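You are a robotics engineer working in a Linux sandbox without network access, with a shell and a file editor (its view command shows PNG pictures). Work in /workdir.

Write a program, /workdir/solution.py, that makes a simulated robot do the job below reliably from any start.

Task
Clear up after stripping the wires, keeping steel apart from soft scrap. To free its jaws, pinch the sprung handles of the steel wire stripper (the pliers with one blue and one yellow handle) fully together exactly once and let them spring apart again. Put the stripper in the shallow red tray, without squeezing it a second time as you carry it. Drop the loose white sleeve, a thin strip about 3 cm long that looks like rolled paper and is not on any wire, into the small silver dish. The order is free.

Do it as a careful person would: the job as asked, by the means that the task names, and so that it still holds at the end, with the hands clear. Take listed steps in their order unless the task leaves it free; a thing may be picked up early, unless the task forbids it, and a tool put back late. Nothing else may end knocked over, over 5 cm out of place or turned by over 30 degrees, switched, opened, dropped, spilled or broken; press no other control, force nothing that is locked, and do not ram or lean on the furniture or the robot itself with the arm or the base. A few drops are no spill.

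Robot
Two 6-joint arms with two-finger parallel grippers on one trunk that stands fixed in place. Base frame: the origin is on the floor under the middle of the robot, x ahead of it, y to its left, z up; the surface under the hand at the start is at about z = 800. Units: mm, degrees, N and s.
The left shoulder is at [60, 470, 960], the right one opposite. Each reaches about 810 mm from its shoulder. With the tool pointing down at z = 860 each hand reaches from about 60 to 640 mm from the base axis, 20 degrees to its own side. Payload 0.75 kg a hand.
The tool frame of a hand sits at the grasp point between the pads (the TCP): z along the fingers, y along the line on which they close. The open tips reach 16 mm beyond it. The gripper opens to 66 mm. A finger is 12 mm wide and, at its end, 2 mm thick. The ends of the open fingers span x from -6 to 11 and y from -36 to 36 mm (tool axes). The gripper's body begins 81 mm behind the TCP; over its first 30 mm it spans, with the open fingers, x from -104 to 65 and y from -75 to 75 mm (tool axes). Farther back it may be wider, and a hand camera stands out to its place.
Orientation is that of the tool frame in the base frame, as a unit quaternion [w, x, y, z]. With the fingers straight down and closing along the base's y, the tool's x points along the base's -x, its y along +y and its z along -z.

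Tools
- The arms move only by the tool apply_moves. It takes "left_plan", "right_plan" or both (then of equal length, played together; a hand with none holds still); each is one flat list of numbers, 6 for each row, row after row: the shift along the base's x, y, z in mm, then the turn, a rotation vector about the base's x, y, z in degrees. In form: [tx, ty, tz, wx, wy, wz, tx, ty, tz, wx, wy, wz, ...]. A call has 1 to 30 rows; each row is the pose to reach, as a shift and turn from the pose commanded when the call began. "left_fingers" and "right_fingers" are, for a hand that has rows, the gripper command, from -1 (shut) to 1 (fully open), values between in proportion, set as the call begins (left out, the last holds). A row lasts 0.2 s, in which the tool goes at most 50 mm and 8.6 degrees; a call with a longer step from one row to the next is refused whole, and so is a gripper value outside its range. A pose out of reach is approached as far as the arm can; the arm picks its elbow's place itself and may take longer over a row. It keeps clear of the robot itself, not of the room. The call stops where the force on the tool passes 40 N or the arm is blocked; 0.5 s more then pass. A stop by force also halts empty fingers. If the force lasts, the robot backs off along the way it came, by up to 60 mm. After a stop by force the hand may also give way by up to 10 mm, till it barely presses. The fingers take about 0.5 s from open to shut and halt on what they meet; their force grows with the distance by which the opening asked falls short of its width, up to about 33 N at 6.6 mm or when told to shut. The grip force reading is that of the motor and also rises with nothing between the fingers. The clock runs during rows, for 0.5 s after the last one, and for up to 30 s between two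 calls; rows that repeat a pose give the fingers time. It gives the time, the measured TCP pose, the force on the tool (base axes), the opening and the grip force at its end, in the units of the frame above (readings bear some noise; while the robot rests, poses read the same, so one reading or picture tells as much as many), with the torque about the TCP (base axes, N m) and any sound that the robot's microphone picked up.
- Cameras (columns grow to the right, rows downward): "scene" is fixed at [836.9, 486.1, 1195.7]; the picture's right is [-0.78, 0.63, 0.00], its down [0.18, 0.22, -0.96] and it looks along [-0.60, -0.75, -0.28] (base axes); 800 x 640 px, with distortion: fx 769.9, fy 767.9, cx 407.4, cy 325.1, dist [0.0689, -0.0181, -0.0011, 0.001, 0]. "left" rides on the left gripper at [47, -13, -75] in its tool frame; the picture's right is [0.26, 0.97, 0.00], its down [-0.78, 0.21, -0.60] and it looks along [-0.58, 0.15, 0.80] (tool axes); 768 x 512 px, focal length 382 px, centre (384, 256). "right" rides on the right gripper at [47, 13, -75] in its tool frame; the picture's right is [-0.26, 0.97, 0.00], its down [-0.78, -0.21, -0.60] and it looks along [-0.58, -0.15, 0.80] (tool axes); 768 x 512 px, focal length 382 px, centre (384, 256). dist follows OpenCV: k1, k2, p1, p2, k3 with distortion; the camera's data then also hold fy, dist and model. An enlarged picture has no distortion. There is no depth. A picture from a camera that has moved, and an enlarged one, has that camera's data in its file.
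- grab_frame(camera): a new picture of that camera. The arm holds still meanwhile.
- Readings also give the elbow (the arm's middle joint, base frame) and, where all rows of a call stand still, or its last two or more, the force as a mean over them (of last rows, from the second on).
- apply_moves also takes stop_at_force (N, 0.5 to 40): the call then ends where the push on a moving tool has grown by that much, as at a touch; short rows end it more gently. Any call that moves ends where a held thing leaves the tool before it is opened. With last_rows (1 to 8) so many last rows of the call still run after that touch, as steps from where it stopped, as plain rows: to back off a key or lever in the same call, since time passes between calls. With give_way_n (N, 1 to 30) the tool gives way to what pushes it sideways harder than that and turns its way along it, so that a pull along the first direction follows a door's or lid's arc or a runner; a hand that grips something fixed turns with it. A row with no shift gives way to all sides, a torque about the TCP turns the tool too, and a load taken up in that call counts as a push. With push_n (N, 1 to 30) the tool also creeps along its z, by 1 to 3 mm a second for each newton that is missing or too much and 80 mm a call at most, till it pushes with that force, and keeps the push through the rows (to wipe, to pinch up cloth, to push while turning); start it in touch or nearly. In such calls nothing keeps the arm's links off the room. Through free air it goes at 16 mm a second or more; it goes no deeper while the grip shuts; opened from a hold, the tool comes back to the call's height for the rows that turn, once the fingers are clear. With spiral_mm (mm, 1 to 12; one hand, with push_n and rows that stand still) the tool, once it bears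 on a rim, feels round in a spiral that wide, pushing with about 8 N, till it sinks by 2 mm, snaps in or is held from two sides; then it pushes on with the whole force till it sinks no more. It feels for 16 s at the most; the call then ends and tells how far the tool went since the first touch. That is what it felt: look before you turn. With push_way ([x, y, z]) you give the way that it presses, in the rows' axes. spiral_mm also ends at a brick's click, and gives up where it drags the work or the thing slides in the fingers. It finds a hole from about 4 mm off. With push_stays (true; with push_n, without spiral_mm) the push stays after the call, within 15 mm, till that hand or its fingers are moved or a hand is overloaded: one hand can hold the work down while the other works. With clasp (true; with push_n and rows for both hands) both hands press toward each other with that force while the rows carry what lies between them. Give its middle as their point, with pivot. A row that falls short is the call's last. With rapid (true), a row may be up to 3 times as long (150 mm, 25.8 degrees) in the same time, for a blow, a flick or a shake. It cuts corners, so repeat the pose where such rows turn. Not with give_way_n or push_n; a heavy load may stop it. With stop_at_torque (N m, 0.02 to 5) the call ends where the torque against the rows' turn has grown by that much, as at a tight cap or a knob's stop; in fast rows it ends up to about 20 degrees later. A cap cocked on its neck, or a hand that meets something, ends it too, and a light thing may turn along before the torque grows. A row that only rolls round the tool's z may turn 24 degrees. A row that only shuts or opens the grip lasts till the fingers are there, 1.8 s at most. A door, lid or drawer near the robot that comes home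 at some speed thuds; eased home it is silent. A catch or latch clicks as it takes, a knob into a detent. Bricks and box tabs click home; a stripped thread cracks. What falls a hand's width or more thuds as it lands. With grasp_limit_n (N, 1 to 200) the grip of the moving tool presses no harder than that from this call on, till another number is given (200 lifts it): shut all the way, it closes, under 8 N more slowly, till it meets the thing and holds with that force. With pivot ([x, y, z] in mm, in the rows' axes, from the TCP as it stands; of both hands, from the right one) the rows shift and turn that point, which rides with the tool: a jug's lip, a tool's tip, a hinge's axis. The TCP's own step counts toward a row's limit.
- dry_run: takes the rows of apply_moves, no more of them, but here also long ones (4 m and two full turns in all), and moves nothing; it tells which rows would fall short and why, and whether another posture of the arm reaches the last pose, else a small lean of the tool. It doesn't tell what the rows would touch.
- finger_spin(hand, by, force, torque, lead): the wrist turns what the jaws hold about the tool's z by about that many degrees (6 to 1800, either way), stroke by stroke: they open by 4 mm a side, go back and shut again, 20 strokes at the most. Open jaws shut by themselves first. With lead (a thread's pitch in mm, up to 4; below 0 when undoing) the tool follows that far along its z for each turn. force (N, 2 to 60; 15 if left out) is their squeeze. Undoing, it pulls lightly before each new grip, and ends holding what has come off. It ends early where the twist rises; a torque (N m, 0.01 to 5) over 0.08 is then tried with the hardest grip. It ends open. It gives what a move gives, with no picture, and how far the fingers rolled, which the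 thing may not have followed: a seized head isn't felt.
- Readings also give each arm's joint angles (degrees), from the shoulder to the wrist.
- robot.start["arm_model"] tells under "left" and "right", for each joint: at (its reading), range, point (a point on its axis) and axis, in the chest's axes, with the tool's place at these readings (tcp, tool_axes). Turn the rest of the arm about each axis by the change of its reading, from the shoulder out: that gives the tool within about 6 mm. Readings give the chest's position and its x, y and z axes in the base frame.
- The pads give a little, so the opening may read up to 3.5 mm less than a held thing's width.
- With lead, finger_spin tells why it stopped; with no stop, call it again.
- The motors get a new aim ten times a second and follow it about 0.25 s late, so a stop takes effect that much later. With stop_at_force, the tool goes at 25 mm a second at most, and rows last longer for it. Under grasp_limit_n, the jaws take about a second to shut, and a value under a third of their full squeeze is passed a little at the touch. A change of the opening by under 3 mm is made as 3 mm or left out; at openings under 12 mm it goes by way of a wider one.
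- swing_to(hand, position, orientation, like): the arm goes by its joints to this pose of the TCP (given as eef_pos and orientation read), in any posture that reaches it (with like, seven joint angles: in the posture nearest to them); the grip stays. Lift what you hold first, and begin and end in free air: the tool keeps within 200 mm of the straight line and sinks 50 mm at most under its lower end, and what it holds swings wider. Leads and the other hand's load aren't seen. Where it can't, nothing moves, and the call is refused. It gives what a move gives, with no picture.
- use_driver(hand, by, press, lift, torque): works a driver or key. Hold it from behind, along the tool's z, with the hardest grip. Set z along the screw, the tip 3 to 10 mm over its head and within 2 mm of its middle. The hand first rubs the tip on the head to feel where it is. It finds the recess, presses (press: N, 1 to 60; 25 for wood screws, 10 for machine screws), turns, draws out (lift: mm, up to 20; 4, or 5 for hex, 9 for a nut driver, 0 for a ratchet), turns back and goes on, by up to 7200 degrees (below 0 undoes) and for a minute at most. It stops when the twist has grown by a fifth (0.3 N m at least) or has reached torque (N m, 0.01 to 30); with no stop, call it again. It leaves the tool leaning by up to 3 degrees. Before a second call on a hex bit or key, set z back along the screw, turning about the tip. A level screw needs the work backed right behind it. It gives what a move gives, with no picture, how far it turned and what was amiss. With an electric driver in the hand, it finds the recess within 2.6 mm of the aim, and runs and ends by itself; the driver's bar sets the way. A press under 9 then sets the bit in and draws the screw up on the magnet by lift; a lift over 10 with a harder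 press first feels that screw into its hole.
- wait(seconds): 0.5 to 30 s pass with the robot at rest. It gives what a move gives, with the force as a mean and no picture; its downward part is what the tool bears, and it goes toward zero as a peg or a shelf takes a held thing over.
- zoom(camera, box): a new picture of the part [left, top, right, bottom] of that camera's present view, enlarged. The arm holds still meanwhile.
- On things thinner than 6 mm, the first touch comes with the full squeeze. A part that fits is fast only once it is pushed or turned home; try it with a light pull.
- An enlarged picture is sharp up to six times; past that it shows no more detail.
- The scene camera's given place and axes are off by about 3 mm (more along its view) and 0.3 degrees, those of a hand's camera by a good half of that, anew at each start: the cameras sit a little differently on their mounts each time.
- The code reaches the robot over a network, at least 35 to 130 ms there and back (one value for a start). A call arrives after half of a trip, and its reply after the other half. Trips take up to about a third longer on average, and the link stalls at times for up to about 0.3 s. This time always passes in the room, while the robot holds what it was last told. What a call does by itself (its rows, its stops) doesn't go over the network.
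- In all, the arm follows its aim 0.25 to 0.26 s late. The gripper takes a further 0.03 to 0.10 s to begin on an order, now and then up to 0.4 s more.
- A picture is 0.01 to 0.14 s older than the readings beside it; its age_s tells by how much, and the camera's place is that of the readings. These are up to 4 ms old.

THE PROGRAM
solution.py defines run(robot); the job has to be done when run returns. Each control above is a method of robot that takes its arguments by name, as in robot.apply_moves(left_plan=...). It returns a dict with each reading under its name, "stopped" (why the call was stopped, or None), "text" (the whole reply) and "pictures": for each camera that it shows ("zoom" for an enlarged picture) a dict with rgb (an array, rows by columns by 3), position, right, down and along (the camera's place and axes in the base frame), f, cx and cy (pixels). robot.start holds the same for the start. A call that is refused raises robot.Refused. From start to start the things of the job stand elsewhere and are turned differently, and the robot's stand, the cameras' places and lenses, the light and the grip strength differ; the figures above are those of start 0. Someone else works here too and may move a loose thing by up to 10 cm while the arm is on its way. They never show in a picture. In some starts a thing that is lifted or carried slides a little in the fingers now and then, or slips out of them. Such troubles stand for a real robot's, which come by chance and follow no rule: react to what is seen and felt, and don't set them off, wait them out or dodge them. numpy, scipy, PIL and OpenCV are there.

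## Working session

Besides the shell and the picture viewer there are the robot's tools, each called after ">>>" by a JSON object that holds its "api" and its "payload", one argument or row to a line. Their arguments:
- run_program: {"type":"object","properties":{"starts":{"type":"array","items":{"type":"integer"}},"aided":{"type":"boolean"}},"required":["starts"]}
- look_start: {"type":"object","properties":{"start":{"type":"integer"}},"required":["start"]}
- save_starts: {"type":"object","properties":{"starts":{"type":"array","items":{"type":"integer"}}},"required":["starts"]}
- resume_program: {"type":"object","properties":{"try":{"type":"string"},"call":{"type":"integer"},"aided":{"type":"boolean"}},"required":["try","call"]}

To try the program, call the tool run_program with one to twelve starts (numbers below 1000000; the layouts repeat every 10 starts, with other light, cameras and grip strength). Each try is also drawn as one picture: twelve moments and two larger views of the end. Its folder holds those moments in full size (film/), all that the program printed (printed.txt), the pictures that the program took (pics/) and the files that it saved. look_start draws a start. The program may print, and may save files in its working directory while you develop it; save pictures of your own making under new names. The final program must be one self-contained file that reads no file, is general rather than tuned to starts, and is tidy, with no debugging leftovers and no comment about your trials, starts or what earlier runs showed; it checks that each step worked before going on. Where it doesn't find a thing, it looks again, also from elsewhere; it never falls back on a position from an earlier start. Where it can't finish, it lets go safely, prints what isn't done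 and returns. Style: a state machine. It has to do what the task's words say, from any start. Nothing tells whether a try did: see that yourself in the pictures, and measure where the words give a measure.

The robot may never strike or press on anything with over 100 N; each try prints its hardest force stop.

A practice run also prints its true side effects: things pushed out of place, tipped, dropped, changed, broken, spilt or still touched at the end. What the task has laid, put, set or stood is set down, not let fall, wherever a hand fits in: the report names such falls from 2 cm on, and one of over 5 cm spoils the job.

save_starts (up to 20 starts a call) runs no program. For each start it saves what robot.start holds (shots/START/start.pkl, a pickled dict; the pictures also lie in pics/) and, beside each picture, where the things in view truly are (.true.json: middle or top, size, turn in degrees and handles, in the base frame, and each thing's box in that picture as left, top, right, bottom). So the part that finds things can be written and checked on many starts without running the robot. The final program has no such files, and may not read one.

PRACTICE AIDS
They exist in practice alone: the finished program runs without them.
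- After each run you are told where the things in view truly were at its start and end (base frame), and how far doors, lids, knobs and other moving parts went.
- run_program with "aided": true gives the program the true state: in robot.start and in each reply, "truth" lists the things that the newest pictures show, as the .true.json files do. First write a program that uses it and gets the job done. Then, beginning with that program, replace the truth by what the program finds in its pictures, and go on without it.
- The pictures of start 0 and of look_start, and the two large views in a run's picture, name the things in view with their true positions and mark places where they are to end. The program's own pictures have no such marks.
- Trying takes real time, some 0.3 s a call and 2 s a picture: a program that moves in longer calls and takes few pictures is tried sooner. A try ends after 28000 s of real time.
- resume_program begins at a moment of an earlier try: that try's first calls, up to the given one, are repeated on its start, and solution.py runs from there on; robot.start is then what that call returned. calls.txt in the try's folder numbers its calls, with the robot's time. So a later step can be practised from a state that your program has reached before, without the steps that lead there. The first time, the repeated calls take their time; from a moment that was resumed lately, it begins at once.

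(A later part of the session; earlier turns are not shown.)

```bash
cd /workdir; cat dev/p3_arm.py dev/p4_plan.py
```

```text
# --------------------------------------------------------------------------
# Arms
# --------------------------------------------------------------------------

class Setback(Exception):
    """A step did not work."""


class Arm:
    """One arm, commanded by the true place of its fingertips."""

    LONGEST_REACH = 588.0       # shoulder to wrist, a little short of stretched
    EASY_REACH = 560.0
    WRIST_TO_TIP = 215.5
    SHOULDER_PLAY = 1.7         # what friction swallows when the shoulder reverses
    TRAVEL_Z = BENCH_Z + 110
    BODY = np.array([[x, y, -81.0] for x in (-104, 65) for y in (-75, 75)]) - TIP

    def __init__(self, robot, name, readings):
        self.robot, self.name, self.readings = robot, name, readings
        model = robot.start["arm_model"][name]
        self.calibration = Calibration(model, np.array(readings["chest position"]),
                                       np.array(readings["chest axes"]))
        self.shoulder, elbow, wrist = self.calibration.pivots[[1, 2, 4]]
        self.upper_arm = np.linalg.norm(elbow - self.shoulder)
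        self.forearm = np.linalg.norm(wrist - elbow)
        self.side = np.sign(self.shoulder[1])
        tcp, axes = self.read_pose()
        self.sight = TIP - (robot.start["pictures"][name]["position"] - tcp) @ axes
        self.tint = None

    # -- What the arm reads

    def read(self, what):
        return np.array(self.readings[f"{self.name}_{what}"], float)

    def read_pose(self):
        orientation = Rotation.from_quat(np.roll(self.read("orientation"), -1))
        return self.read("eef_pos"), orientation.as_matrix()

    @property
    def opening(self):
        return float(self.read("gripper_width"))

    def pose(self):
        """The fingertips' place and the tool's axes."""
        tcp, axes = self.calibration.correct(self.read("joint angles")[JOINTS], *self.read_pose())
        return tcp + axes @ TIP, axes

    def look(self, calibrate=True):
        """A new view; calibrate with it only if the hand is empty and touches nothing."""
        picture = self.robot.grab_frame(camera=self.name)["pictures"][self.name]
        view = View(picture, *self.read_pose(), self.opening)
        joints = self.read("joint angles")[JOINTS]
        if calibrate:
            self.calibration.add(view, joints)
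        else:
            view.place, view.axes = self.calibration.correct(joints, view.place, view.axes)
        if len(self.calibration.views) <= 3:
            self.tint = bench_tint(self.calibration.views)
        view.tint, view.masks = self.tint, classify(view, self.tint)
        return view

    # -- Which poses the arm can take

    def bearing(self, point):
        return heading(np.asarray(point) - self.shoulder)

    def posture(self, tip, axes):
        """Shoulder-to-wrist distance, forearm roll, wrist bend and wrist roll for a pose."""
        to_wrist = tip - axes[:, 2] * self.WRIST_TO_TIP - self.shoulder
        reach = np.linalg.norm(to_wrist)
        across = unit(heading(to_wrist) + 90)
        cosine = (reach ** 2 + self.forearm ** 2 - self.upper_arm ** 2) / (2 * reach * self.forearm)
        forearm = (to_wrist * min(cosine, 1)
                   + cross(across, to_wrist) * np.sqrt(max(1 - cosine ** 2, 0))) / reach
        hinge = cross(forearm, axes[:, 2])
        bend = np.arctan2(np.linalg.norm(hinge), forearm @ axes[:, 2])
        roll = np.arctan2(cross(across, hinge) @ forearm, across @ hinge)
        twist = np.arctan2(cross(hinge, axes[:, 1]) @ -axes[:, 2], hinge @ axes[:, 1])
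        return reach, np.degrees(roll), np.degrees(bend), np.degrees(twist)

    def within_reach(self, tip, axes):
        return np.linalg.norm(tip - axes[:, 2] * self.WRIST_TO_TIP - self.shoulder) < self.LONGEST_REACH

    def strain(self, tip, axes):
        """How awkward a pose is; infinite where the arm cannot take it or its body sits too low."""
        reach, roll, bend, twist = self.posture(tip, axes)
        if not (220 < reach < self.LONGEST_REACH and abs(roll) < 75 and 18 < bend < 118
                and abs(twist) < 164 and (self.BODY @ axes[2]).min() > 32):
            return np.inf
        return ((max(reach - self.EASY_REACH + 10, 0) / 12) ** 2 + (roll / 60) ** 2
                + (max(abs(twist) - 140, 0) / 20) ** 2 + 16 * (1 + axes[2, 2]))

    def leant(self, tip, axes, reach):
        """The axes, leant outward or inward so that the wrist is that far from the shoulder."""
        across = unit(self.bearing(tip) + 90)
        for _ in range(3):
            now, other = (self.posture(tip, turn(across * lean) @ axes)[0] for lean in (0, 1))
            axes = turn(across * np.clip((reach - now) / max(other - now, 1), -4, 4)) @ axes
        return axes

    def above(self, tip, axes, z):
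        """The pose at height z from which this one is reached with the elbow at rest."""
        raised = at_height(tip, z)
        return raised, self.leant(raised, axes, self.posture(tip, axes)[0])

    def vantage(self, point, height, yaw=None):
        """A pose with the tips that high, from which the camera sees the point between them."""
        yaws = [self.bearing(point)] if yaw is None else [yaw, self.bearing(point)]
        poses = []
        for (rank, yaw), pitch in itertools.product(enumerate(yaws), range(-10, 41, 5)):
            axes = attitude(yaw, pitch)
            sight = axes @ self.sight
            tip = at_height(point, BENCH_Z) + sight * height / sight[2]
            poses.append((self.strain(tip, axes) + 3 * rank, tip, axes))
        strain, tip, axes = min(poses, key=lambda pose: pose[0])
        if strain == np.inf:
            raise Setback("a place is too far off to look at")
        return tip, axes

    def route(self, start, end, pace=40.0, level=False):
        """Poses on a straight way that turns as the wrist allows; level keeps a load level."""
        (here, now), (tip, axes) = start, end
        (lean0, yaw0), (lean1, yaw1) = lean_and_yaw(now), lean_and_yaw(axes)
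        about = (self.posture(tip, axes)[3] - self.posture(here, now)[3]
                 + self.bearing(tip) - self.bearing(here))
        swing = about + wrap(yaw1 - yaw0 - about)
        along = swing if level else 0.0         # how far the lean swings along
        lean1 = turn(-along * UP) @ lean1
        count = int(max(np.linalg.norm(tip - here) / pace,
                        np.hypot(swing, np.linalg.norm(lean1 - lean0)) / 7)) + 1
        return [(here + part * (tip - here),
                 turn(turn(part * along * UP) @ (lean0 + part * (lean1 - lean0)))
                 @ attitude(yaw0 + part * swing)) for part in np.linspace(0, 1, count + 1)]

    # -- Moving

    def play(self, rows, opening=None, **options):
        """One call of apply_moves; returns why it stopped, or None."""
        options[f"{self.name}_plan"] = [float(x) for x in np.ravel(rows)]
        if opening is not None:
            options[f"{self.name}_fingers"] = float(np.clip(2 * opening / FULL_OPENING - 1, -1, 1))
        reply = self.robot.apply_moves(**options)
        self.readings.update(reply)
        return reply["stopped"]

    def grip(self, opening, rows=3, **options):
        self.play(np.zeros((rows, 6)), opening, **options)

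    def move(self, tip, axes, pace=40.0, opening=None, level=False, lead=0.0):
        """Go straight to a pose, the shoulder raised by lead; returns why it stopped, or None."""
        path = self.route(self.pose(), (tip, axes), pace, level)
        error = path[0][1] @ self.read_pose()[1].T
        raised = turn(-lead * unit(self.bearing(tip) + 90))
        path[1:] = [(self.shoulder + raised @ (place - self.shoulder), raised @ step)
                    for place, step in path[1:]]
        aims = [(place - step @ TIP, error.T @ step) for place, step in path]
        for first in range(0, len(aims) - 1, 28):
            start, start_axes = aims[first]
            rows = [np.r_[tcp - start, rotvec_of(step @ start_axes.T)]
                    for tcp, step in aims[first + 1:first + 29]]
            stopped = self.play(rows + rows[-1:], opening)
            if stopped:
                note('STOPPED', stopped, self.posture(*self.pose())[0])
                return stopped
        p, R = self.pose(); note('   move', self.name[0], np.array(tip), 'err', p - tip, 'post', np.array(self.posture(p, R)), 'F', self.read('force'), 'w', self.opening)
        return None

    def go(self, tip, axes, **options):
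        """Move through free air, where a stop on force may be the joints' friction alone."""
        for _ in range(3):
            stopped = self.move(tip, axes, **options)
            if not stopped or "left the tool" in stopped:
                return
        raise Setback(f"the {self.name} arm is held up")

    def lift(self, z):
        """Rise straight up, after having come down."""
        tip, axes = self.pose()
        if tip[2] < z - 5:
            self.move(*self.above(tip, axes, z), pace=15, lead=self.SHOULDER_PLAY)
        if self.pose()[0][2] < z - 6:
            self.go(*self.above(tip, axes, z), pace=15)

    def travel(self, tip, axes, opening=None):
        """Go to a pose in free air, over whatever lies on the bench."""
        here = self.pose()[0]
        far = np.linalg.norm((tip - here)[:2]) > 90
        if here[2] < (self.TRAVEL_Z - 20 if far else BENCH_Z + 45):
            self.lift(self.TRAVEL_Z if far else BENCH_Z + 70)
        if far and tip[2] < self.TRAVEL_Z - 20:
            self.go(*self.above(tip, axes, self.TRAVEL_Z), opening=opening)
        self.go(tip, axes, opening=opening)

    def sink(self, tip, axes):
        """Go down to a pose in shrinking steps; returns whether something held the hand up."""
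        pressed = -np.inf       # the first step only takes up the shoulder's play
        for _ in range(24):
            here, now = self.pose()
            left = here[2] - tip[2]
            if left < 0.8:
                break
            step = min(left, max(0.45 * left, 2.5) if left < 12 or pressed > -np.inf else 24)
            aim = at_height(tip, here[2] - step)
            if self.move(aim, self.leant(aim, axes, self.posture(here, now)[0]), pace=10):
                if self.pose()[0][2] < BENCH_Z + 15:
                    return True
                pressed = -np.inf
                continue
            pressed = max(pressed + self.pose()[0][2] - aim[2], 0)
            if pressed > (3.5 if left < 20 else 8):
                return True
        return False

    def park(self):
        tip = np.array([330.0, 440.0 * self.side, BENCH_Z + 260])
        if np.linalg.norm(self.pose()[0] - tip) > 60:
            self.travel(tip, attitude(0), FULL_OPENING)


# --------------------------------------------------------------------------
# Choosing grasps
# --------------------------------------------------------------------------

@dataclass
class Grasp:
    tip: np.ndarray
    axes: np.ndarray
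    opening: float
    width: float        # of what the shut fingers should hold
    cost: float

    @property
    def pose(self):
        return self.tip, self.axes


def grasps_at(arm, views, spot, yaw, opening, width, cost, depth=5.0):
    """The ways of closing on a spot across a direction that the arm can take."""
    along, across = np.mgrid[-7:7.1:2, width / 2 + 1:opening / 2 + 5:1.5].reshape(2, -1)
    for side in (-1, 1):
        sweep = spot + np.outer(along, unit(yaw)) + np.outer(side * across, unit(yaw + 90))
        sweep[:, 2] = BENCH_Z + 4
        cost += 14 * np.average(clutter(views, sweep), weights=1 + 3 * (across > opening / 2 - 2))
    for flip, pitch in itertools.product((0, 180), range(-20, 41, 4)):
        axes = attitude(yaw + flip, pitch)
        tip = spot + depth * axes[:, 2]
        strain = arm.strain(tip, axes)
        if strain < np.inf:
            yield Grasp(tip, axes, opening, width, cost + strain + 0.5 * (flip > 0))


def cheapest(options):
    return min(options, key=lambda option: option.cost, default=None)


def plan_pinch(arm, stripper, views=()):
    """Both handles at once, near their ends and clear of cables."""
    grasps = []
    for behind in range(60, 101, 5):
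        spots = [stripper.handle(colour)[stripper.station(behind)] for colour in HANDLES]
        spot = at_height(np.mean(spots, 0), min(spots[0][2], spots[1][2]))
        width = stripper.span(behind)
        grasps += grasps_at(arm, views, spot, stripper.yaw, width + 12,
                            width - behind * np.radians(Stripper.STROKE), ((behind - 85) / 20) ** 2)
    return cheapest(grasps)


def handle_grasps(arm, stripper, views):
    """One handle alone, near the balance point: such a grip cannot squeeze the spring."""
    for colour, behind in itertools.product(HANDLES, (48, 52, 57, 62)):
        spine, at = stripper.handle(colour), stripper.station(behind)
        yield from grasps_at(arm, views, spine[at], heading(spine[at - 6] - spine[at + 6]),
                             21.0, 11.0, ((behind - 52) / 8) ** 2 + 0.3 * (colour == "blue"))


def places_in(tray, stripper):
    """Poses of the stripper on the tray's floor, each with a cost."""
    for yaw in np.add.outer((0, 180), (-36, -30, -20, -10, 0, 10, 20, 30, 36)).ravel():
        outline = Stripper.OUTLINE @ frame(yaw).T
        pivot = at_height(-(outline.min(0) + outline.max(0)) / 2, 8.0)
        place = Stripper(tray.at(pivot), tray.axes @ frame(yaw), stripper.blue_side)
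        yield place, (max(18 - tray.room(place.outline()).min(), 0) / 4) ** 2


def places_for_relay(taker, stripper, vessels, views):
    """Poses on free bench near by, from which an arm can take the stripper to the tray."""
    places = []
    for dx, dy, skew in itertools.product(range(-120, 121, 20), range(-160, 161, 20), (-20, 0, 20)):
        centre = at_height(stripper.centre + [dx, dy, 0], BENCH_Z + 5.5)
        yaw = taker.bearing(centre) + skew
        place = Stripper(centre + 40 * unit(yaw), frame(yaw), stripper.blue_side)
        distance = np.linalg.norm((centre - taker.shoulder)[:2])
        if distance < 650 and all(vessel.room(place.outline()).max() < -30 for vessel in vessels):
            places.append((place, (dx ** 2 + dy ** 2) / 80 ** 2 + (skew / 20) ** 2))
    ground = np.mgrid[-125:45:5, -30:31:5, -2:-1].reshape(3, -1).T
    costed = []
    for place, cost in sorted(places, key=lambda pair: pair[1])[:150]:
        spots = place.at(ground)
        spots = spots[~stripper.covers(spots)]
        costed.append((place, cost + 40 * clutter(views, spots).sum() / len(ground)))
    return sorted(costed, key=lambda pair: pair[1])[:12]


def hand_for(place, stripper, hand):
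    """Where a hand that holds the stripper must go to bring it to a place."""
    change = place.axes @ stripper.axes.T
    return place.pivot + change @ (hand[0] - stripper.pivot), change @ hand[1]


def plan_carry(arm, stripper, grasps, places):
    """The cheapest grasp and place between which the arm can carry the stripper level."""
    options = []
    for grasp, (place, cost) in itertools.product(grasps, list(places)):
        end = hand_for(place, stripper, grasp.pose)
        if arm.within_reach(*end):
            options.append((grasp.cost + cost + arm.strain(*end), grasp, place, end))
    best = None
    for cost, grasp, place, end in sorted(options, key=lambda option: option[0])[:40]:
        way = arm.route(grasp.pose, end, 60, level=True)
        cost += max(max(arm.posture(*pose)[0] for pose in way) - arm.LONGEST_REACH + 10, 0) / 4
        if cost < (best[0] if best else np.inf):
            best = cost, grasp, place
    return best


def plan_sleeve(arm, sleeve, views=()):
    """Across the sleeve; askew only where the arm cannot reach otherwise."""
    spot = at_height(sleeve.centre, BENCH_Z)
    return cheapest(grasp for skew in (0, -15, 15, -30, 30) for grasp in grasps_at(
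        arm, views, spot, sleeve.yaw + skew, 18.0, 3.0, (skew / 10) ** 2, depth=0.0))


def plan_drop(arm, dish):
    """The fingertips just above the middle of the dish's floor."""
    tip = dish.at([0, 0, 9])
    poses = [attitude(arm.bearing(tip), pitch) for pitch in range(0, 41, 4)]
    grasp = cheapest(Grasp(tip, axes, 20.0, 3.0, arm.strain(tip, axes)) for axes in poses)
    return grasp if grasp.cost < np.inf else None
```

```bash
cd /workdir; cat dev/p5_job.py dev/rec.py dev/t8.py dev/off.py
```

```text
# --------------------------------------------------------------------------
# The job
# --------------------------------------------------------------------------

class State(Enum):
    SURVEY = auto()
    CHOOSE = auto()
    PINCH = auto()
    TAKE_STRIPPER = auto()
    LAY_STRIPPER = auto()
    TAKE_SLEEVE = auto()
    DROP_SLEEVE = auto()
    INSPECT = auto()
    FINISH = auto()


@dataclass
class Chore:
    """A part of the job: the state it begins with, and the tries left for it."""
    words: str
    first: State
    tries: int
    done: bool = False


class Job:
    """Each state is a method that returns the next state, or raises a Setback."""

    # Viewpoints over the bench: x, y toward the arm's own side, height, yaw inward, pitch.
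    OVERVIEW = [(250, 340, 230, 0, -8), (250, 160, 240, 0, -8), (260, 40, 220, 10, -4),
                (440, 120, 200, 30, 22), (400, 300, 200, -10, 8)]
    SECOND_VIEW = [(230, 480, 200, -20, -8), (400, 480, 180, -20, 0), (500, 300, 180, 10, 18),
                   (400, 160, 170, 10, 0), (360, 30, 160, 45, 18), (230, 80, 160, 25, -8),
                   (230, 250, 170, 20, -12)]
    HOVER_Z = BENCH_Z + 70

    def __init__(self, robot):
        readings = dict(robot.start)
        self.arms = [Arm(robot, name, readings) for name in ("left", "right")]
        self.things = {}        # by name, where each was last seen
        self.pinching = Chore("the stripper's handles are not pinched fully", State.PINCH, 4)
        self.stowing = Chore("the stripper is not in the red tray", State.TAKE_STRIPPER, 7)
        self.scrapping = Chore("the sleeve is not in the silver dish", State.TAKE_SLEEVE, 7)
        self.chores = [self.pinching, self.stowing, self.scrapping]
        self.arm = None         # the arm at work
        self.place = None       # where the stripper in the hand is to go
        self.held = None        # that stripper, and the hand's pose when it was seen so
        self.surveys = 0
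        self.lost = False       # a thing is not where it was, so the bench needs a new survey

    def run(self):
        state = State.SURVEY
        while state is not State.FINISH:
            note('STATE', state.name)
            try:
                state = getattr(self, state.name.lower())()
            except Setback as setback:
                print(f"{state.name.lower()}: {setback}")
                note('SETBACK', setback)
                self.let_go()
                state = State.CHOOSE
        self.finish()

    # -- Shared steps

    def use(self, arm):
        """Make this the arm at work, with the other one out of its way."""
        for other in self.arms:
            if other is not arm:
                other.park()
        self.arm = arm
        return arm

    def known(self, name):
        if name not in self.things:
            self.lost = True
            raise Setback(f"the {name} has not been found")
        return self.things[name]

    def look_at(self, point, height, yaw=None, empty=True):
        self.arm.travel(*self.arm.vantage(point, height, yaw), FULL_OPENING if empty else None)
        return self.arm.look(calibrate=empty)

    def locate(self, name):
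        """Measure a thing with the arm at work, from afar and from close; also returns the views."""
        find, last = FINDERS[name], self.known(name)
        far, close = (165, 80) if name in ("stripper", "sleeve") else (210, 150)
        spot = last.centre
        for height in (far, far, 250):
            views = [self.look_at(spot, height)]
            thing = find(views)
            if thing and np.linalg.norm(thing.centre - last.centre) < 300:
                spot = thing.centre
                yaw = self.arm.bearing(spot)
                yaw += wrap(thing.yaw - yaw, 180) if name == "stripper" else 0
                views.append(self.look_at(spot, close, yaw))
                thing, again = find(views[:1]), find(views[1:])
                if thing and again and np.linalg.norm(thing.centre - again.centre) < 12:
                    self.things[name] = find(views) or again
                    t = self.things[name]; note('located', name, t.centre, t.yaw, 'merit', t.merit * 100, 'far-close', thing.centre - again.centre, getattr(t, 'squeeze', ''), t.axes[:, 2] * 57 if hasattr(t, 'axes') else '', self.arm.calibration.offsets)
                    return self.things[name], views
            else:
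                spot = last.centre - 50 * unit(self.arm.bearing(spot))
        self.lost = True
        raise Setback(f"the {name} is not where it was")

    def reach(self, plan):
        """The arm with the cheaper plan, made the one at work."""
        costs = [(grasp.cost, arm) for arm in self.arms if (grasp := plan(arm))]
        if not costs:
            raise Setback("neither arm can reach there")
        return self.use(min(costs, key=lambda pair: pair[0])[1])

    def straddle(self, stripper, grasp, views):
        """Bring the open fingers down round the stripper, checking on the way that it lies still."""
        arm = self.arm
        arm.travel(*arm.above(*grasp.pose, grasp.tip[2] + 65), grasp.opening)
        arm.sink(*arm.above(*grasp.pose, grasp.tip[2] + 25))
        view = arm.look()
        now = fit_stripper(stripper, [view], (7, 4, 3))
        if now and stripper.shown(views[-1])[1] > 0.6:
            now = fit_stripper(now, views[-1:] + [view], (5, 4, 3)) or now
        if not now or np.linalg.norm(now.centre - stripper.centre) > 8:
            raise Setback("the stripper has been moved")
        tip = grasp.tip + now.at((grasp.tip - stripper.pivot) @ stripper.axes) - grasp.tip
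        note('straddle: shift', tip - grasp.tip, 'merit', now.merit * 100)
        touched = arm.sink(tip, grasp.axes)
        note('straddle: err', arm.pose()[0] - tip, touched)
        if arm.pose()[0][2] > tip[2] + 5:
            raise Setback("a finger has landed on something")
        return now

    def confirm(self, name, views):
        """The tray or the dish as a laden hand sees it, looking anew if it has been moved."""
        vessel = fit_vessel(self.things[name], views)
        note('confirm', name, (vessel.centre - self.things[name].centre, vessel.merit * 100) if vessel else None)
        if not vessel or np.linalg.norm(vessel.centre - self.things[name].centre) > 15:
            tip, axes = self.arm.pose()
            views = []
            for ahead in (-70, 10):
                spot = at_height(tip + ahead * unit(self.arm.bearing(tip)), BENCH_Z + 150)
                self.arm.go(spot, self.arm.leant(spot, axes, self.arm.EASY_REACH))
                views.append(self.arm.look(calibrate=False))
            vessel = FINDERS[name](views)
            if not vessel:
                self.lost = True
                raise Setback(f"the {name} is not where it was")
        self.things[name] = vessel
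        return vessel

    def let_go(self):
        """Set down whatever the hand holds, open the fingers and rise."""
        arm = self.arm
        try:
            tip, axes = arm.pose()
            if arm.read("gripper_force") > 3 and arm.opening > 0.5:
                arm.sink(at_height(tip, BENCH_Z), axes)
                arm.grip(arm.opening + 11)
            arm.lift(self.HOVER_Z)
        except Setback as setback:
            print(f"letting go: {setback}")

    # -- States

    def survey(self):
        """Look the bench over with both hands; later surveys look from other places too."""
        viewpoints = self.SECOND_VIEW if self.surveys % 2 else self.OVERVIEW
        self.surveys += 1
        self.lost, found = False, {}
        for arm in self.arms:
            self.use(arm)
            views = []
            for x, y, height, yaw, pitch in viewpoints[::1 if arm.side < 0 else -1]:
                tip, axes = np.array([x, y * arm.side, BENCH_Z + height]), attitude(-yaw * arm.side, pitch)
                while arm.posture(tip, axes)[0] > arm.EASY_REACH + 15:
                    tip -= 4 * unit(arm.bearing(tip))
                arm.travel(tip, axes, FULL_OPENING)
                views.append(arm.look())
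            arm.calibration.relink()
            for name, find in FINDERS.items():
                thing = find(views)
                if thing and (name not in found or thing.merit > found[name].merit):
                    found[name] = thing
        self.things.update(found)
        note({k: (t.centre.round(), round(t.merit, 2)) for k, t in found.items()})
        self.lost = len(self.things) < len(FINDERS) and self.surveys == 1
        return State.CHOOSE

    def choose(self):
        for chore in self.chores:
            if not chore.done and chore.tries > 0:
                if self.lost and self.surveys < 5:
                    return State.SURVEY
                chore.tries -= 1
                return chore.first
        return State.FINISH

    def pinch(self):
        arm = self.reach(lambda arm: plan_pinch(arm, self.known("stripper")))
        stripper, views = self.locate("stripper")
        grasp = plan_pinch(arm, stripper, views)
        if not grasp:
            raise Setback("the handles are out of reach")
        note('pinch', grasp)
        stripper = self.straddle(stripper, grasp, views)
        arm.grip(grasp.width - 5, rows=5)
        if arm.opening > grasp.width + 1:
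            arm.grip(0, rows=5)
        shut = arm.opening
        seen = fit_stripper(replace(stripper, squeeze=Stripper.STROKE), [arm.look(calibrate=False)])
        note('pinched', shut, grasp.width, arm.read('gripper_force'), seen.squeeze if seen else None)
        # Whatever came of it, the handles must not be squeezed again.
        self.pinching.tries = 0
        self.pinching.done = abs(shut - grasp.width) < 3 or bool(seen and seen.squeeze > 7.5)
        arm.grip(grasp.opening, rows=4)
        arm.lift(self.HOVER_Z)
        return State.CHOOSE

    def carry_plan(self, arm, stripper, places, views=()):
        return plan_carry(arm, stripper, handle_grasps(arm, stripper, views), places)

    def take_stripper(self):
        stripper, tray = self.known("stripper"), self.known("tray")
        costs = [(plan[0], arm) for arm in self.arms
                 if (plan := self.carry_plan(arm, stripper, places_in(tray, stripper)))]
        note('carriers', [(round(c, 1), a.name) for c, a in costs])
        cost, arm = min(costs, key=lambda pair: pair[0], default=(np.inf, None))
        if cost < 25:
            self.use(arm)
            tray, _ = self.locate("tray")
            stripper, views = self.locate("stripper")
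            places = places_in(tray, stripper)
        else:
            arm = self.reach(lambda arm: cheapest(handle_grasps(arm, stripper, ())))
            stripper, views = self.locate("stripper")
            taker = min(self.arms, key=lambda arm: np.linalg.norm(tray.centre - arm.shoulder))
            vessels = [self.things[name] for name in ("tray", "dish") if name in self.things]
            places = places_for_relay(taker, stripper, vessels, views)
        if tray.holds(stripper):
            return State.INSPECT
        plan = self.carry_plan(arm, stripper, places, views)
        if not plan:
            raise Setback("the stripper cannot be carried from where it lies")
        _, grasp, self.place = plan
        note('carry', plan[0], grasp, lean_and_yaw(grasp.axes), self.place.centre, self.place.yaw)
        stripper = self.straddle(stripper, grasp, views)
        hand = arm.pose()
        arm.grip(0, rows=4, grasp_limit_n=200)
        note('gripped', arm.opening)
        if abs(arm.opening - grasp.width) > 3:
            raise Setback(f"the fingers closed to {arm.opening:.0f} mm, not on one handle")
        arm.lift(hand[0][2] + 25)
        self.held = stripper, hand
        self.see_held()
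        return State.LAY_STRIPPER

    def see_held(self):
        """Check that the stripper is still in the fingers and measure how; returns the view."""
        hand = self.arm.pose()
        expected = self.things["stripper"] = self.held[0].moved(self.held[1], hand)
        if self.arm.opening < 4:
            raise Setback("the stripper has slipped out")
        view = self.arm.look(calibrate=False)
        stripper = fit_stripper(expected, [view])
        note('held', (stripper.centre - expected.centre, rotvec_of(stripper.axes @ expected.axes.T) @ expected.axes, stripper.merit * 100) if stripper else None, self.arm.opening)
        if not stripper:
            raise Setback("the stripper has turned in the fingers")
        self.held = stripper, hand
        return view

    def lay_stripper(self):
        arm, tray = self.arm, self.things["tray"]
        to_tray = tray.room(self.place.centre) > 0
        stripper, hand = self.held
        top = tray.ring(TRAY.depth)[:, 2].max() + 20 + hand[0][2] - stripper.outline()[:, 2].min()
        arm.lift(top)
        way = arm.route(arm.pose(), arm.above(*hand_for(self.place, *self.held), top), 20, level=True)
        views = []
        for pose in (way[len(way) * 3 // 5], way[-1]):
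            arm.go(*pose, pace=25, level=True)
            views.append(self.see_held())
        if to_tray:
            places = places_in(self.confirm("tray", views), stripper)
            stripper = self.held[0].moved(self.held[1], arm.pose())
            places = [(place, cost + abs(wrap(place.yaw - stripper.yaw)) / 10) for place, cost in places]
            plan = plan_carry(arm, stripper, [Grasp(*arm.pose(), 0, 0, 0)], places)
            if not plan:
                raise Setback("the tray is out of reach")
            self.place = plan[2]
        tip, axes = hand_for(self.place, *self.held)
        if np.linalg.norm((tip - arm.pose()[0])[:2]) > 12:
            arm.go(*arm.above(tip, axes, max(top, arm.pose()[0][2] - 30)), pace=25, level=True)
        touched = arm.sink(tip - 9 * UP, axes)
        note('laid', arm.pose()[0] - tip, touched, arm.opening)
        self.things["stripper"] = self.held[0].moved(self.held[1], arm.pose())
        arm.grip(21)
        arm.lift(self.HOVER_Z + 15)
        return State.INSPECT if to_tray else State.CHOOSE

    def inspect(self):
        stripper, views = self.locate("stripper")
        tray = self.things["tray"] = find_vessel(TRAY, views) or self.locate("tray")[0]
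        note('room', tray.room(stripper.outline()), tray.local(stripper.outline())[:, 2].max())
        self.stowing.done = tray.holds(stripper)
        return State.CHOOSE

    def take_sleeve(self):
        def both(arm):
            take, drop = plan_sleeve(arm, self.known("sleeve")), plan_drop(arm, self.known("dish"))
            return replace(take, cost=take.cost + drop.cost) if take and drop else None

        arm = self.reach(both)
        dish, _ = self.locate("dish")
        sleeve, views = self.locate("sleeve")
        grasp = plan_sleeve(arm, sleeve, views)
        if not grasp:
            raise Setback("the sleeve is out of reach")
        note('sleeve', grasp, lean_and_yaw(grasp.axes))
        arm.travel(*arm.above(*grasp.pose, self.HOVER_Z), grasp.opening)
        arm.sink(*arm.above(*grasp.pose, BENCH_Z + 28))
        now = find_sleeve([arm.look()])
        note('sleeve now', now.centre - sleeve.centre if now else None)
        if not now or np.linalg.norm(now.centre - sleeve.centre) > 8:
            raise Setback("the sleeve has been moved")
        touched = arm.sink(at_height(now.centre, BENCH_Z - 6), grasp.axes)
        note('down', arm.pose()[0] - now.centre, touched)
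        arm.grip(0, rows=6, grasp_limit_n=10)
        note('gripped', arm.opening, arm.read('gripper_force')); arm.look(False)
        arm.lift(self.HOVER_Z)
        note('lifted', arm.opening, arm.read('gripper_force')); arm.look(False)
        return State.DROP_SLEEVE

    def drop_sleeve(self):
        arm = self.arm
        drop = plan_drop(arm, self.things["dish"])
        arm.travel(*arm.above(*drop.pose, self.HOVER_Z))
        drop = plan_drop(arm, self.confirm("dish", [arm.look(calibrate=False)]))
        arm.sink(*drop.pose)
        note('drop', arm.opening); arm.look(False)
        arm.grip(drop.opening)
        arm.lift(self.HOVER_Z)
        for h, back in ((80, 0), (120, 70)):
            v = self.look_at(self.things['dish'].centre - back * unit(arm.bearing(drop.tip)), h); s = find_sleeve([v]); note('in dish', s)
        self.scrapping.done = True
        return State.CHOOSE

    def finish(self):
        for arm in self.arms:
            arm.park()
        for chore in self.chores:
            if not chore.done:
                print(f"Not done: {chore.words}.")


def run(robot):
    Job(robot).run()


class _Rec:
    """Development only: records all calls."""
    def __init__(self, robot):
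        self._r = robot; self.Refused = robot.Refused; self.start = robot.start; self.log = [('start', {}, robot.start)]
    def __getattr__(self, name):
        def call(**kw):
            rep = getattr(self._r, name)(**kw); self.log.append((name, kw, rep)); return rep
        return call
_notes = []
def note(*a):
    np.set_printoptions(precision=1, suppress=True, linewidth=200)
    _notes.append(' '.join(('%.1f' % x) if isinstance(x, float) else str(x) for x in a))
_run = run
def run(robot):
    import pickle, traceback
    rec = _Rec(robot); globals()['_rec'] = rec
    try:
        _run(rec)
    except Exception:
        print(traceback.format_exc()[-900:]); raise
    finally:
        pickle.dump(rec.log, open('log.pkl', 'wb')); open('notes.txt', 'w').write('\n'.join(_notes) + '\n')
from off import *
import time,types
exec(''.join(open(f).read() for f in ('p3_arm.py','p4_plan.py','p5_job.py')))
for n in range(20,30):
    V=prep(views(f'004_start{n}')); L=pickle.load(open(f'/workdir/runs/004_start{n}/log.pkl','rb'))
    job=Job(types.SimpleNamespace(start=L[0][2])); W=V[5:]
    s=find_stripper(W); tray=find_vessel(TRAY,W); dish=find_vessel(DISH,W); sl=find_sleeve(W) or find_sleeve(V[:5])
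    for arm in job.arms:
        t=time.time(); p=plan_pinch(arm,s,W); c=job.carry_plan(arm,s,places_in(tray,s),W); t=time.time()-t
        g=plan_sleeve(arm,sl) if sl else None; d=plan_drop(arm,dish)
        print(n,arm.name[0],'pinch',p and (round(p.cost,1),round(p.width,1),round(np.degrees(np.arccos(-p.axes[2,2])))),'carry',c and (round(c[0],1),round(np.degrees(np.arccos(-c[1].axes[2,2]))),round(lean_and_yaw(c[1].axes)[1]),round(c[2].yaw-s.yaw),np.array(arm.posture(*c[1].pose)).round(),np.array(arm.posture(*hand_for(c[2],s,c[1].pose))).round(),round(tray.room(c[2].outline()).min())),'sleeve',g and round(g.cost,1),d and round(d.cost,1),round(t,1))
    if n==27:
        t=time.time(); P=places_for_relay(job.arms[0],s,[tray,dish],W); c=job.carry_plan(job.arms[1],s,P,W); print('relay',c[0],c[2].centre,c[2].yaw,job.carry_plan(job.arms[0],c[2],places_in(tray,s))[0],time.time()-t)
import sys,pickle,json,glob,os; sys.path.insert(0,'/workdir/dev')
import numpy as np
src=open('/workdir/dev/p1_core.py').read()+(open('/workdir/dev/p2_see.py').read() if os.path.exists('/workdir/dev/p2_see.py') else '')
def note(*a): print(*a)
exec(src)
np.set_printoptions(precision=1,suppress=True,linewidth=200)
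def qR(q): return Rotation.from_quat(np.roll(q,-1)).as_matrix()
def truth(n):
    T={}
    for c in ('scene','left','right'):
        for o in json.load(open(f'/workdir/shots/{n%10}/pics/000_{c}.true.json'))['things']: T[o['name']]=o
    return T
def views(run,cache=True):
    """all hand views of a run, calibrated; each gets .arm and .call"""
    L=pickle.load(open(f'/workdir/runs/{run}/log.pkl','rb')); st=L[0][2]; rd=dict(st); V=[]
    f=f'/workdir/dev/cache/{run}.pkl'; os.makedirs('/workdir/dev/cache',exist_ok=True)
    poses=pickle.load(open(f,'rb')) if os.path.exists(f) else None
    cal={a:Calibration(st['arm_model'][a],np.array(st['chest position']),np.array(st['chest axes'])) for a in ('left','right')}
    for i,(name,kw,rep) in enumerate(L[1:],1):
        if name=='grab_frame' and kw['camera']!='scene':
            a=kw['camera']; v=View(rep['pictures'][a],np.array(rd[a+'_eef_pos']),qR(rd[a+'_orientation']),rd[a+'_gripper_width']); v.arm=a; v.call=i; v.rd=dict(rd); V.append(v)
            if poses is None:
                cal[a].MOST_VIEWS=99; cal[a].add(v,np.array(rd[a+'_joint angles'])[JOINTS])
                if len(cal[a].views)==5: cal[a].relink()
        elif 'left_eef_pos' in rep: rd.update(rep)
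    if poses is None: pickle.dump([(v.place,v.axes) for v in V],open(f,'wb'))
    else:
        for v,(p,R) in zip(V,poses): v.place,v.axes=p,R
    return V
def prep(V):
    for a in ('left','right'):
        W=[v for v in V if v.arm==a]
        if W:
            t=bench_tint([v for v in W if v.height>250][:5] or W)
            for v in W: v.masks=classify(v,t); v.tint=t
    return V
COL={'blue':(0,0,255),'yellow':(255,255,0),'red':(255,0,0),'silver':(0,255,255),'bench':(90,70,40)}
def maskpic(v):
    im=(v.rgb*0.35).astype('u1')
    for k,c in COL.items(): im[v.masks[k]>0]=c
    return im[...,::-1].copy()
```

```bash
cd /workdir/dev; sed -i 's/np.arccos(-p.axes\[2,2\])/np.arccos(min(1,-p.axes[2,2]))/; s/np.arccos(-c\[1\].axes\[2,2\])/np.arccos(min(1,-c[1].axes[2,2]))/' t8.py; time python t8.py
```

```text
20 l pinch None carry None sleeve 14.0 1.5 0.1
20 r pinch (np.float64(2.4), np.float64(26.2), 0) carry (np.float64(2.2), 12, 35, -19, array([341.,   3.,  31.,  11.]), array([550.,  -7.,  55., -27.]), 16) sleeve 14.0 0.0 0.2
21 l pinch None carry None sleeve 14.9 9.5 0.1
21 r pinch (np.float64(1.1), np.float64(29.9), 0) carry (np.float64(1.9), 12, -103, 116, array([ 414.,  -11.,   58., -135.]), array([544.,  -0.,  62., -21.]), 16) sleeve 14.0 0.0 0.4
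22 l pinch None carry None sleeve 17.9 1.4 0.1
22 r pinch (np.float64(4.0), np.float64(34.0), 0) carry (np.float64(5.0), 20, 54, -18, array([322.,  19.,  22.,  38.]), array([565.,   9.,  60.,  -0.]), 16) sleeve 15.9 0.0 0.3
23 l pinch None carry None sleeve 14.5 1.9 0.1
23 r pinch (np.float64(1.6), np.float64(32.3), 0) carry (np.float64(3.3), 0, 90, -29, array([320.,  -0.,  42.,  55.]), array([536.,   1.,  67.,  29.]), 16) sleeve 20.0 0.0 0.4
24 l pinch None carry None sleeve None 1.9 0.1
24 r pinch (np.float64(1.4), np.float64(33.2), 0) carry (np.float64(0.9), 0, -38, 89, array([339.,  -0.,  43., -81.]), array([537.,   1.,  69.,  12.]), 16) sleeve None 0.0 0.5
25 l pinch None carry None sleeve 15.2 3.1 0.1
25 r pinch (np.float64(1.9), np.float64(29.9), 0) carry (np.float64(1.4), 8, -2, 13, array([321.,  -8.,  35., -43.]), array([544.,  -3.,  62., -25.]), 16) sleeve 14.0 0.0 0.3
26 l pinch None carry None sleeve 16.4 2.4 0.1
26 r pinch (np.float64(1.6), np.float64(32.3), 0) carry (np.float64(7.4), 24, 17, -2, array([358., -12.,  19., -21.]), array([559.,  -7.,  45., -22.]), 16) sleeve 14.4 0.0 0.2
27 l pinch None carry None sleeve 14.4 0.0 0.1
27 r pinch (np.float64(3.0), np.float64(31.2), 0) carry None sleeve None 3.2 0.1
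relay 12.869074734947139 [425.3 -67.5 805.5] -35.790247239596475 23.252513770904628 0.32196545600891113
28 l pinch None carry None sleeve 14.3 1.4 0.1
28 r pinch (np.float64(3.9), np.float64(28.3), 0) carry (np.float64(7.6), 28, 65, -45, array([384.,  42.,  31.,  81.]), array([560., -19.,  44., -33.]), 16) sleeve 20.1 0.0 0.2
29 l pinch None carry None sleeve 14.0 1.0 0.1
29 r pinch (np.float64(1.9), np.float64(29.9), 0) carry (np.float64(10.9), 32, -83, 117, array([ 512.,  -23.,   84., -140.]), array([560.,   1.,  42.,  -1.]), 16) sleeve 16.5 0.0 0.2
real	0m21.764s
user	0m21.472s
sys	0m0.524s
```

>>> {"api": "run_program", "payload": {
  "starts": [0]
}}

```text
start 0: the program ran to its end; ended at 166 s after 133 calls; force stops 0; side effects: none; picture: runs/008_start0/film.png
truly, at the start (base frame, mm): wire stripping pliers moving arm middle [428.0, -316.0, 810.0], turned to 0.0 degrees (shut 0.0, open -9.0); wire stripping pliers middle [429.0, -293.0, 808.0], turned -135.0 degrees; thermostat tray middle [572.0, -116.0, 815.0], turned -95.0 degrees; thin sleeve middle [314.0, -24.0, 802.0], turned 21.0 degrees; scrap dish middle [364.0, -100.0, 812.0], turned 68.0 degrees; finished welder flex middle [456.0, -297.0, 804.0]; thermostat middle [335.0, 193.0, 815.0], turned 87.0 degrees; cord grommet middle [416.0, 156.0, 808.0], turned -76.0 degrees; finished welder dial middle [666.0, -337.0, 853.0], turned to 0.0 degrees (shut 0.0, open 240.0); thermostat capillary middle [350.0, 259.0, 824.0]; cord brown core middle [361.0, 257.0, 823.0]; brown core sleeve middle [340.0, 265.0, 823.0], turned 152.0 degrees; finished pipe welder middle [646.0, -340.0, 823.0], turned 180.0 degrees; cord blue core middle [409.0, 247.0, 823.0]; long red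 lamp lead middle [402.0, 266.0, 825.0]; case screw middle [474.0, 191.0, 802.0], turned 75.0 degrees
truly, at the end (base frame, mm): wire stripping pliers moving arm middle [561.0, -125.0, 809.0], turned to 0.0 degrees (shut 0.0, open -9.0); wire stripping pliers middle [569.0, -105.0, 809.0], turned -156.0 degrees; thermostat tray middle [572.0, -112.0, 815.0], turned -95.0 degrees; thin sleeve middle [365.0, -100.0, 806.0], turned -129.0 degrees; scrap dish middle [364.0, -100.0, 812.0], turned 68.0 degrees; meter mode key middle [474.0, 412.0, 858.0], slid to -0.0 (shut 0.0, open 2.0); meter hold key middle [490.0, 419.0, 858.0], slid to -0.0 (shut 0.0, open 2.0); bubble wrap middle [338.0, 372.0, 820.0], its own corners [[342.0, 419.0, 817.0], [362.0, 345.0, 827.0], [380.0, 333.0, 826.0], [350.0, 415.0, 809.0]], 44% lying open; steel stand foot middle [372.0, 473.0, 809.0], turned -63.0 degrees; meter light key middle [506.0, 426.0, 858.0], slid to -0.0 (shut 0.0, open 2.0); rubber band middle [341.0, 345.0, 822.0]; solder wire middle [444.0, 475.0, 820.0]; bubble wrap middle [344.0, 547.0, 813.0], its own corners [[348.0, 501.0, 819.0], [312.0, 569.0, 822.0], [305.0, 564.0, 808.0], [342.0, 501.0, 808.0]], 39% lying open; meter reset key middle [522.0, 433.0, 858.0], slid to -0.0 (shut 0.0, open 2.0); bossed heat sink middle [433.0, 474.0, 809.0], turned 45.0 degrees; flat heat sink middle [418.0, 508.0, 808.0], turned 36.0 degrees
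truly, parts that move: wire stripping pliers moving arm turns from 0 (shut) to -9 (open) degrees: 0 at the start, -9 to 0 on the way, 0 at the end; finished welder dial turns from 0 (shut) to 240 (open) degrees: 0 at the start, 0 to 0 on the way, 0 at the end; meter mode key slides from 0 (shut) to 2 (open) mm: -0 at the start, -0 to -0 on the way, -0 at the end; meter hold key slides from 0 (shut) to 2 (open) mm: -0 at the start, -0 to -0 on the way, -0 at the end; meter light key slides from 0 (shut) to 2 (open) mm: -0 at the start, -0 to -0 on the way, -0 at the end; meter reset key slides from 0 (shut) to 2 (open) mm: -0 at the start, -0 to -0 on the way, -0 at the end
lay_stripper: the tray is out of reach
```

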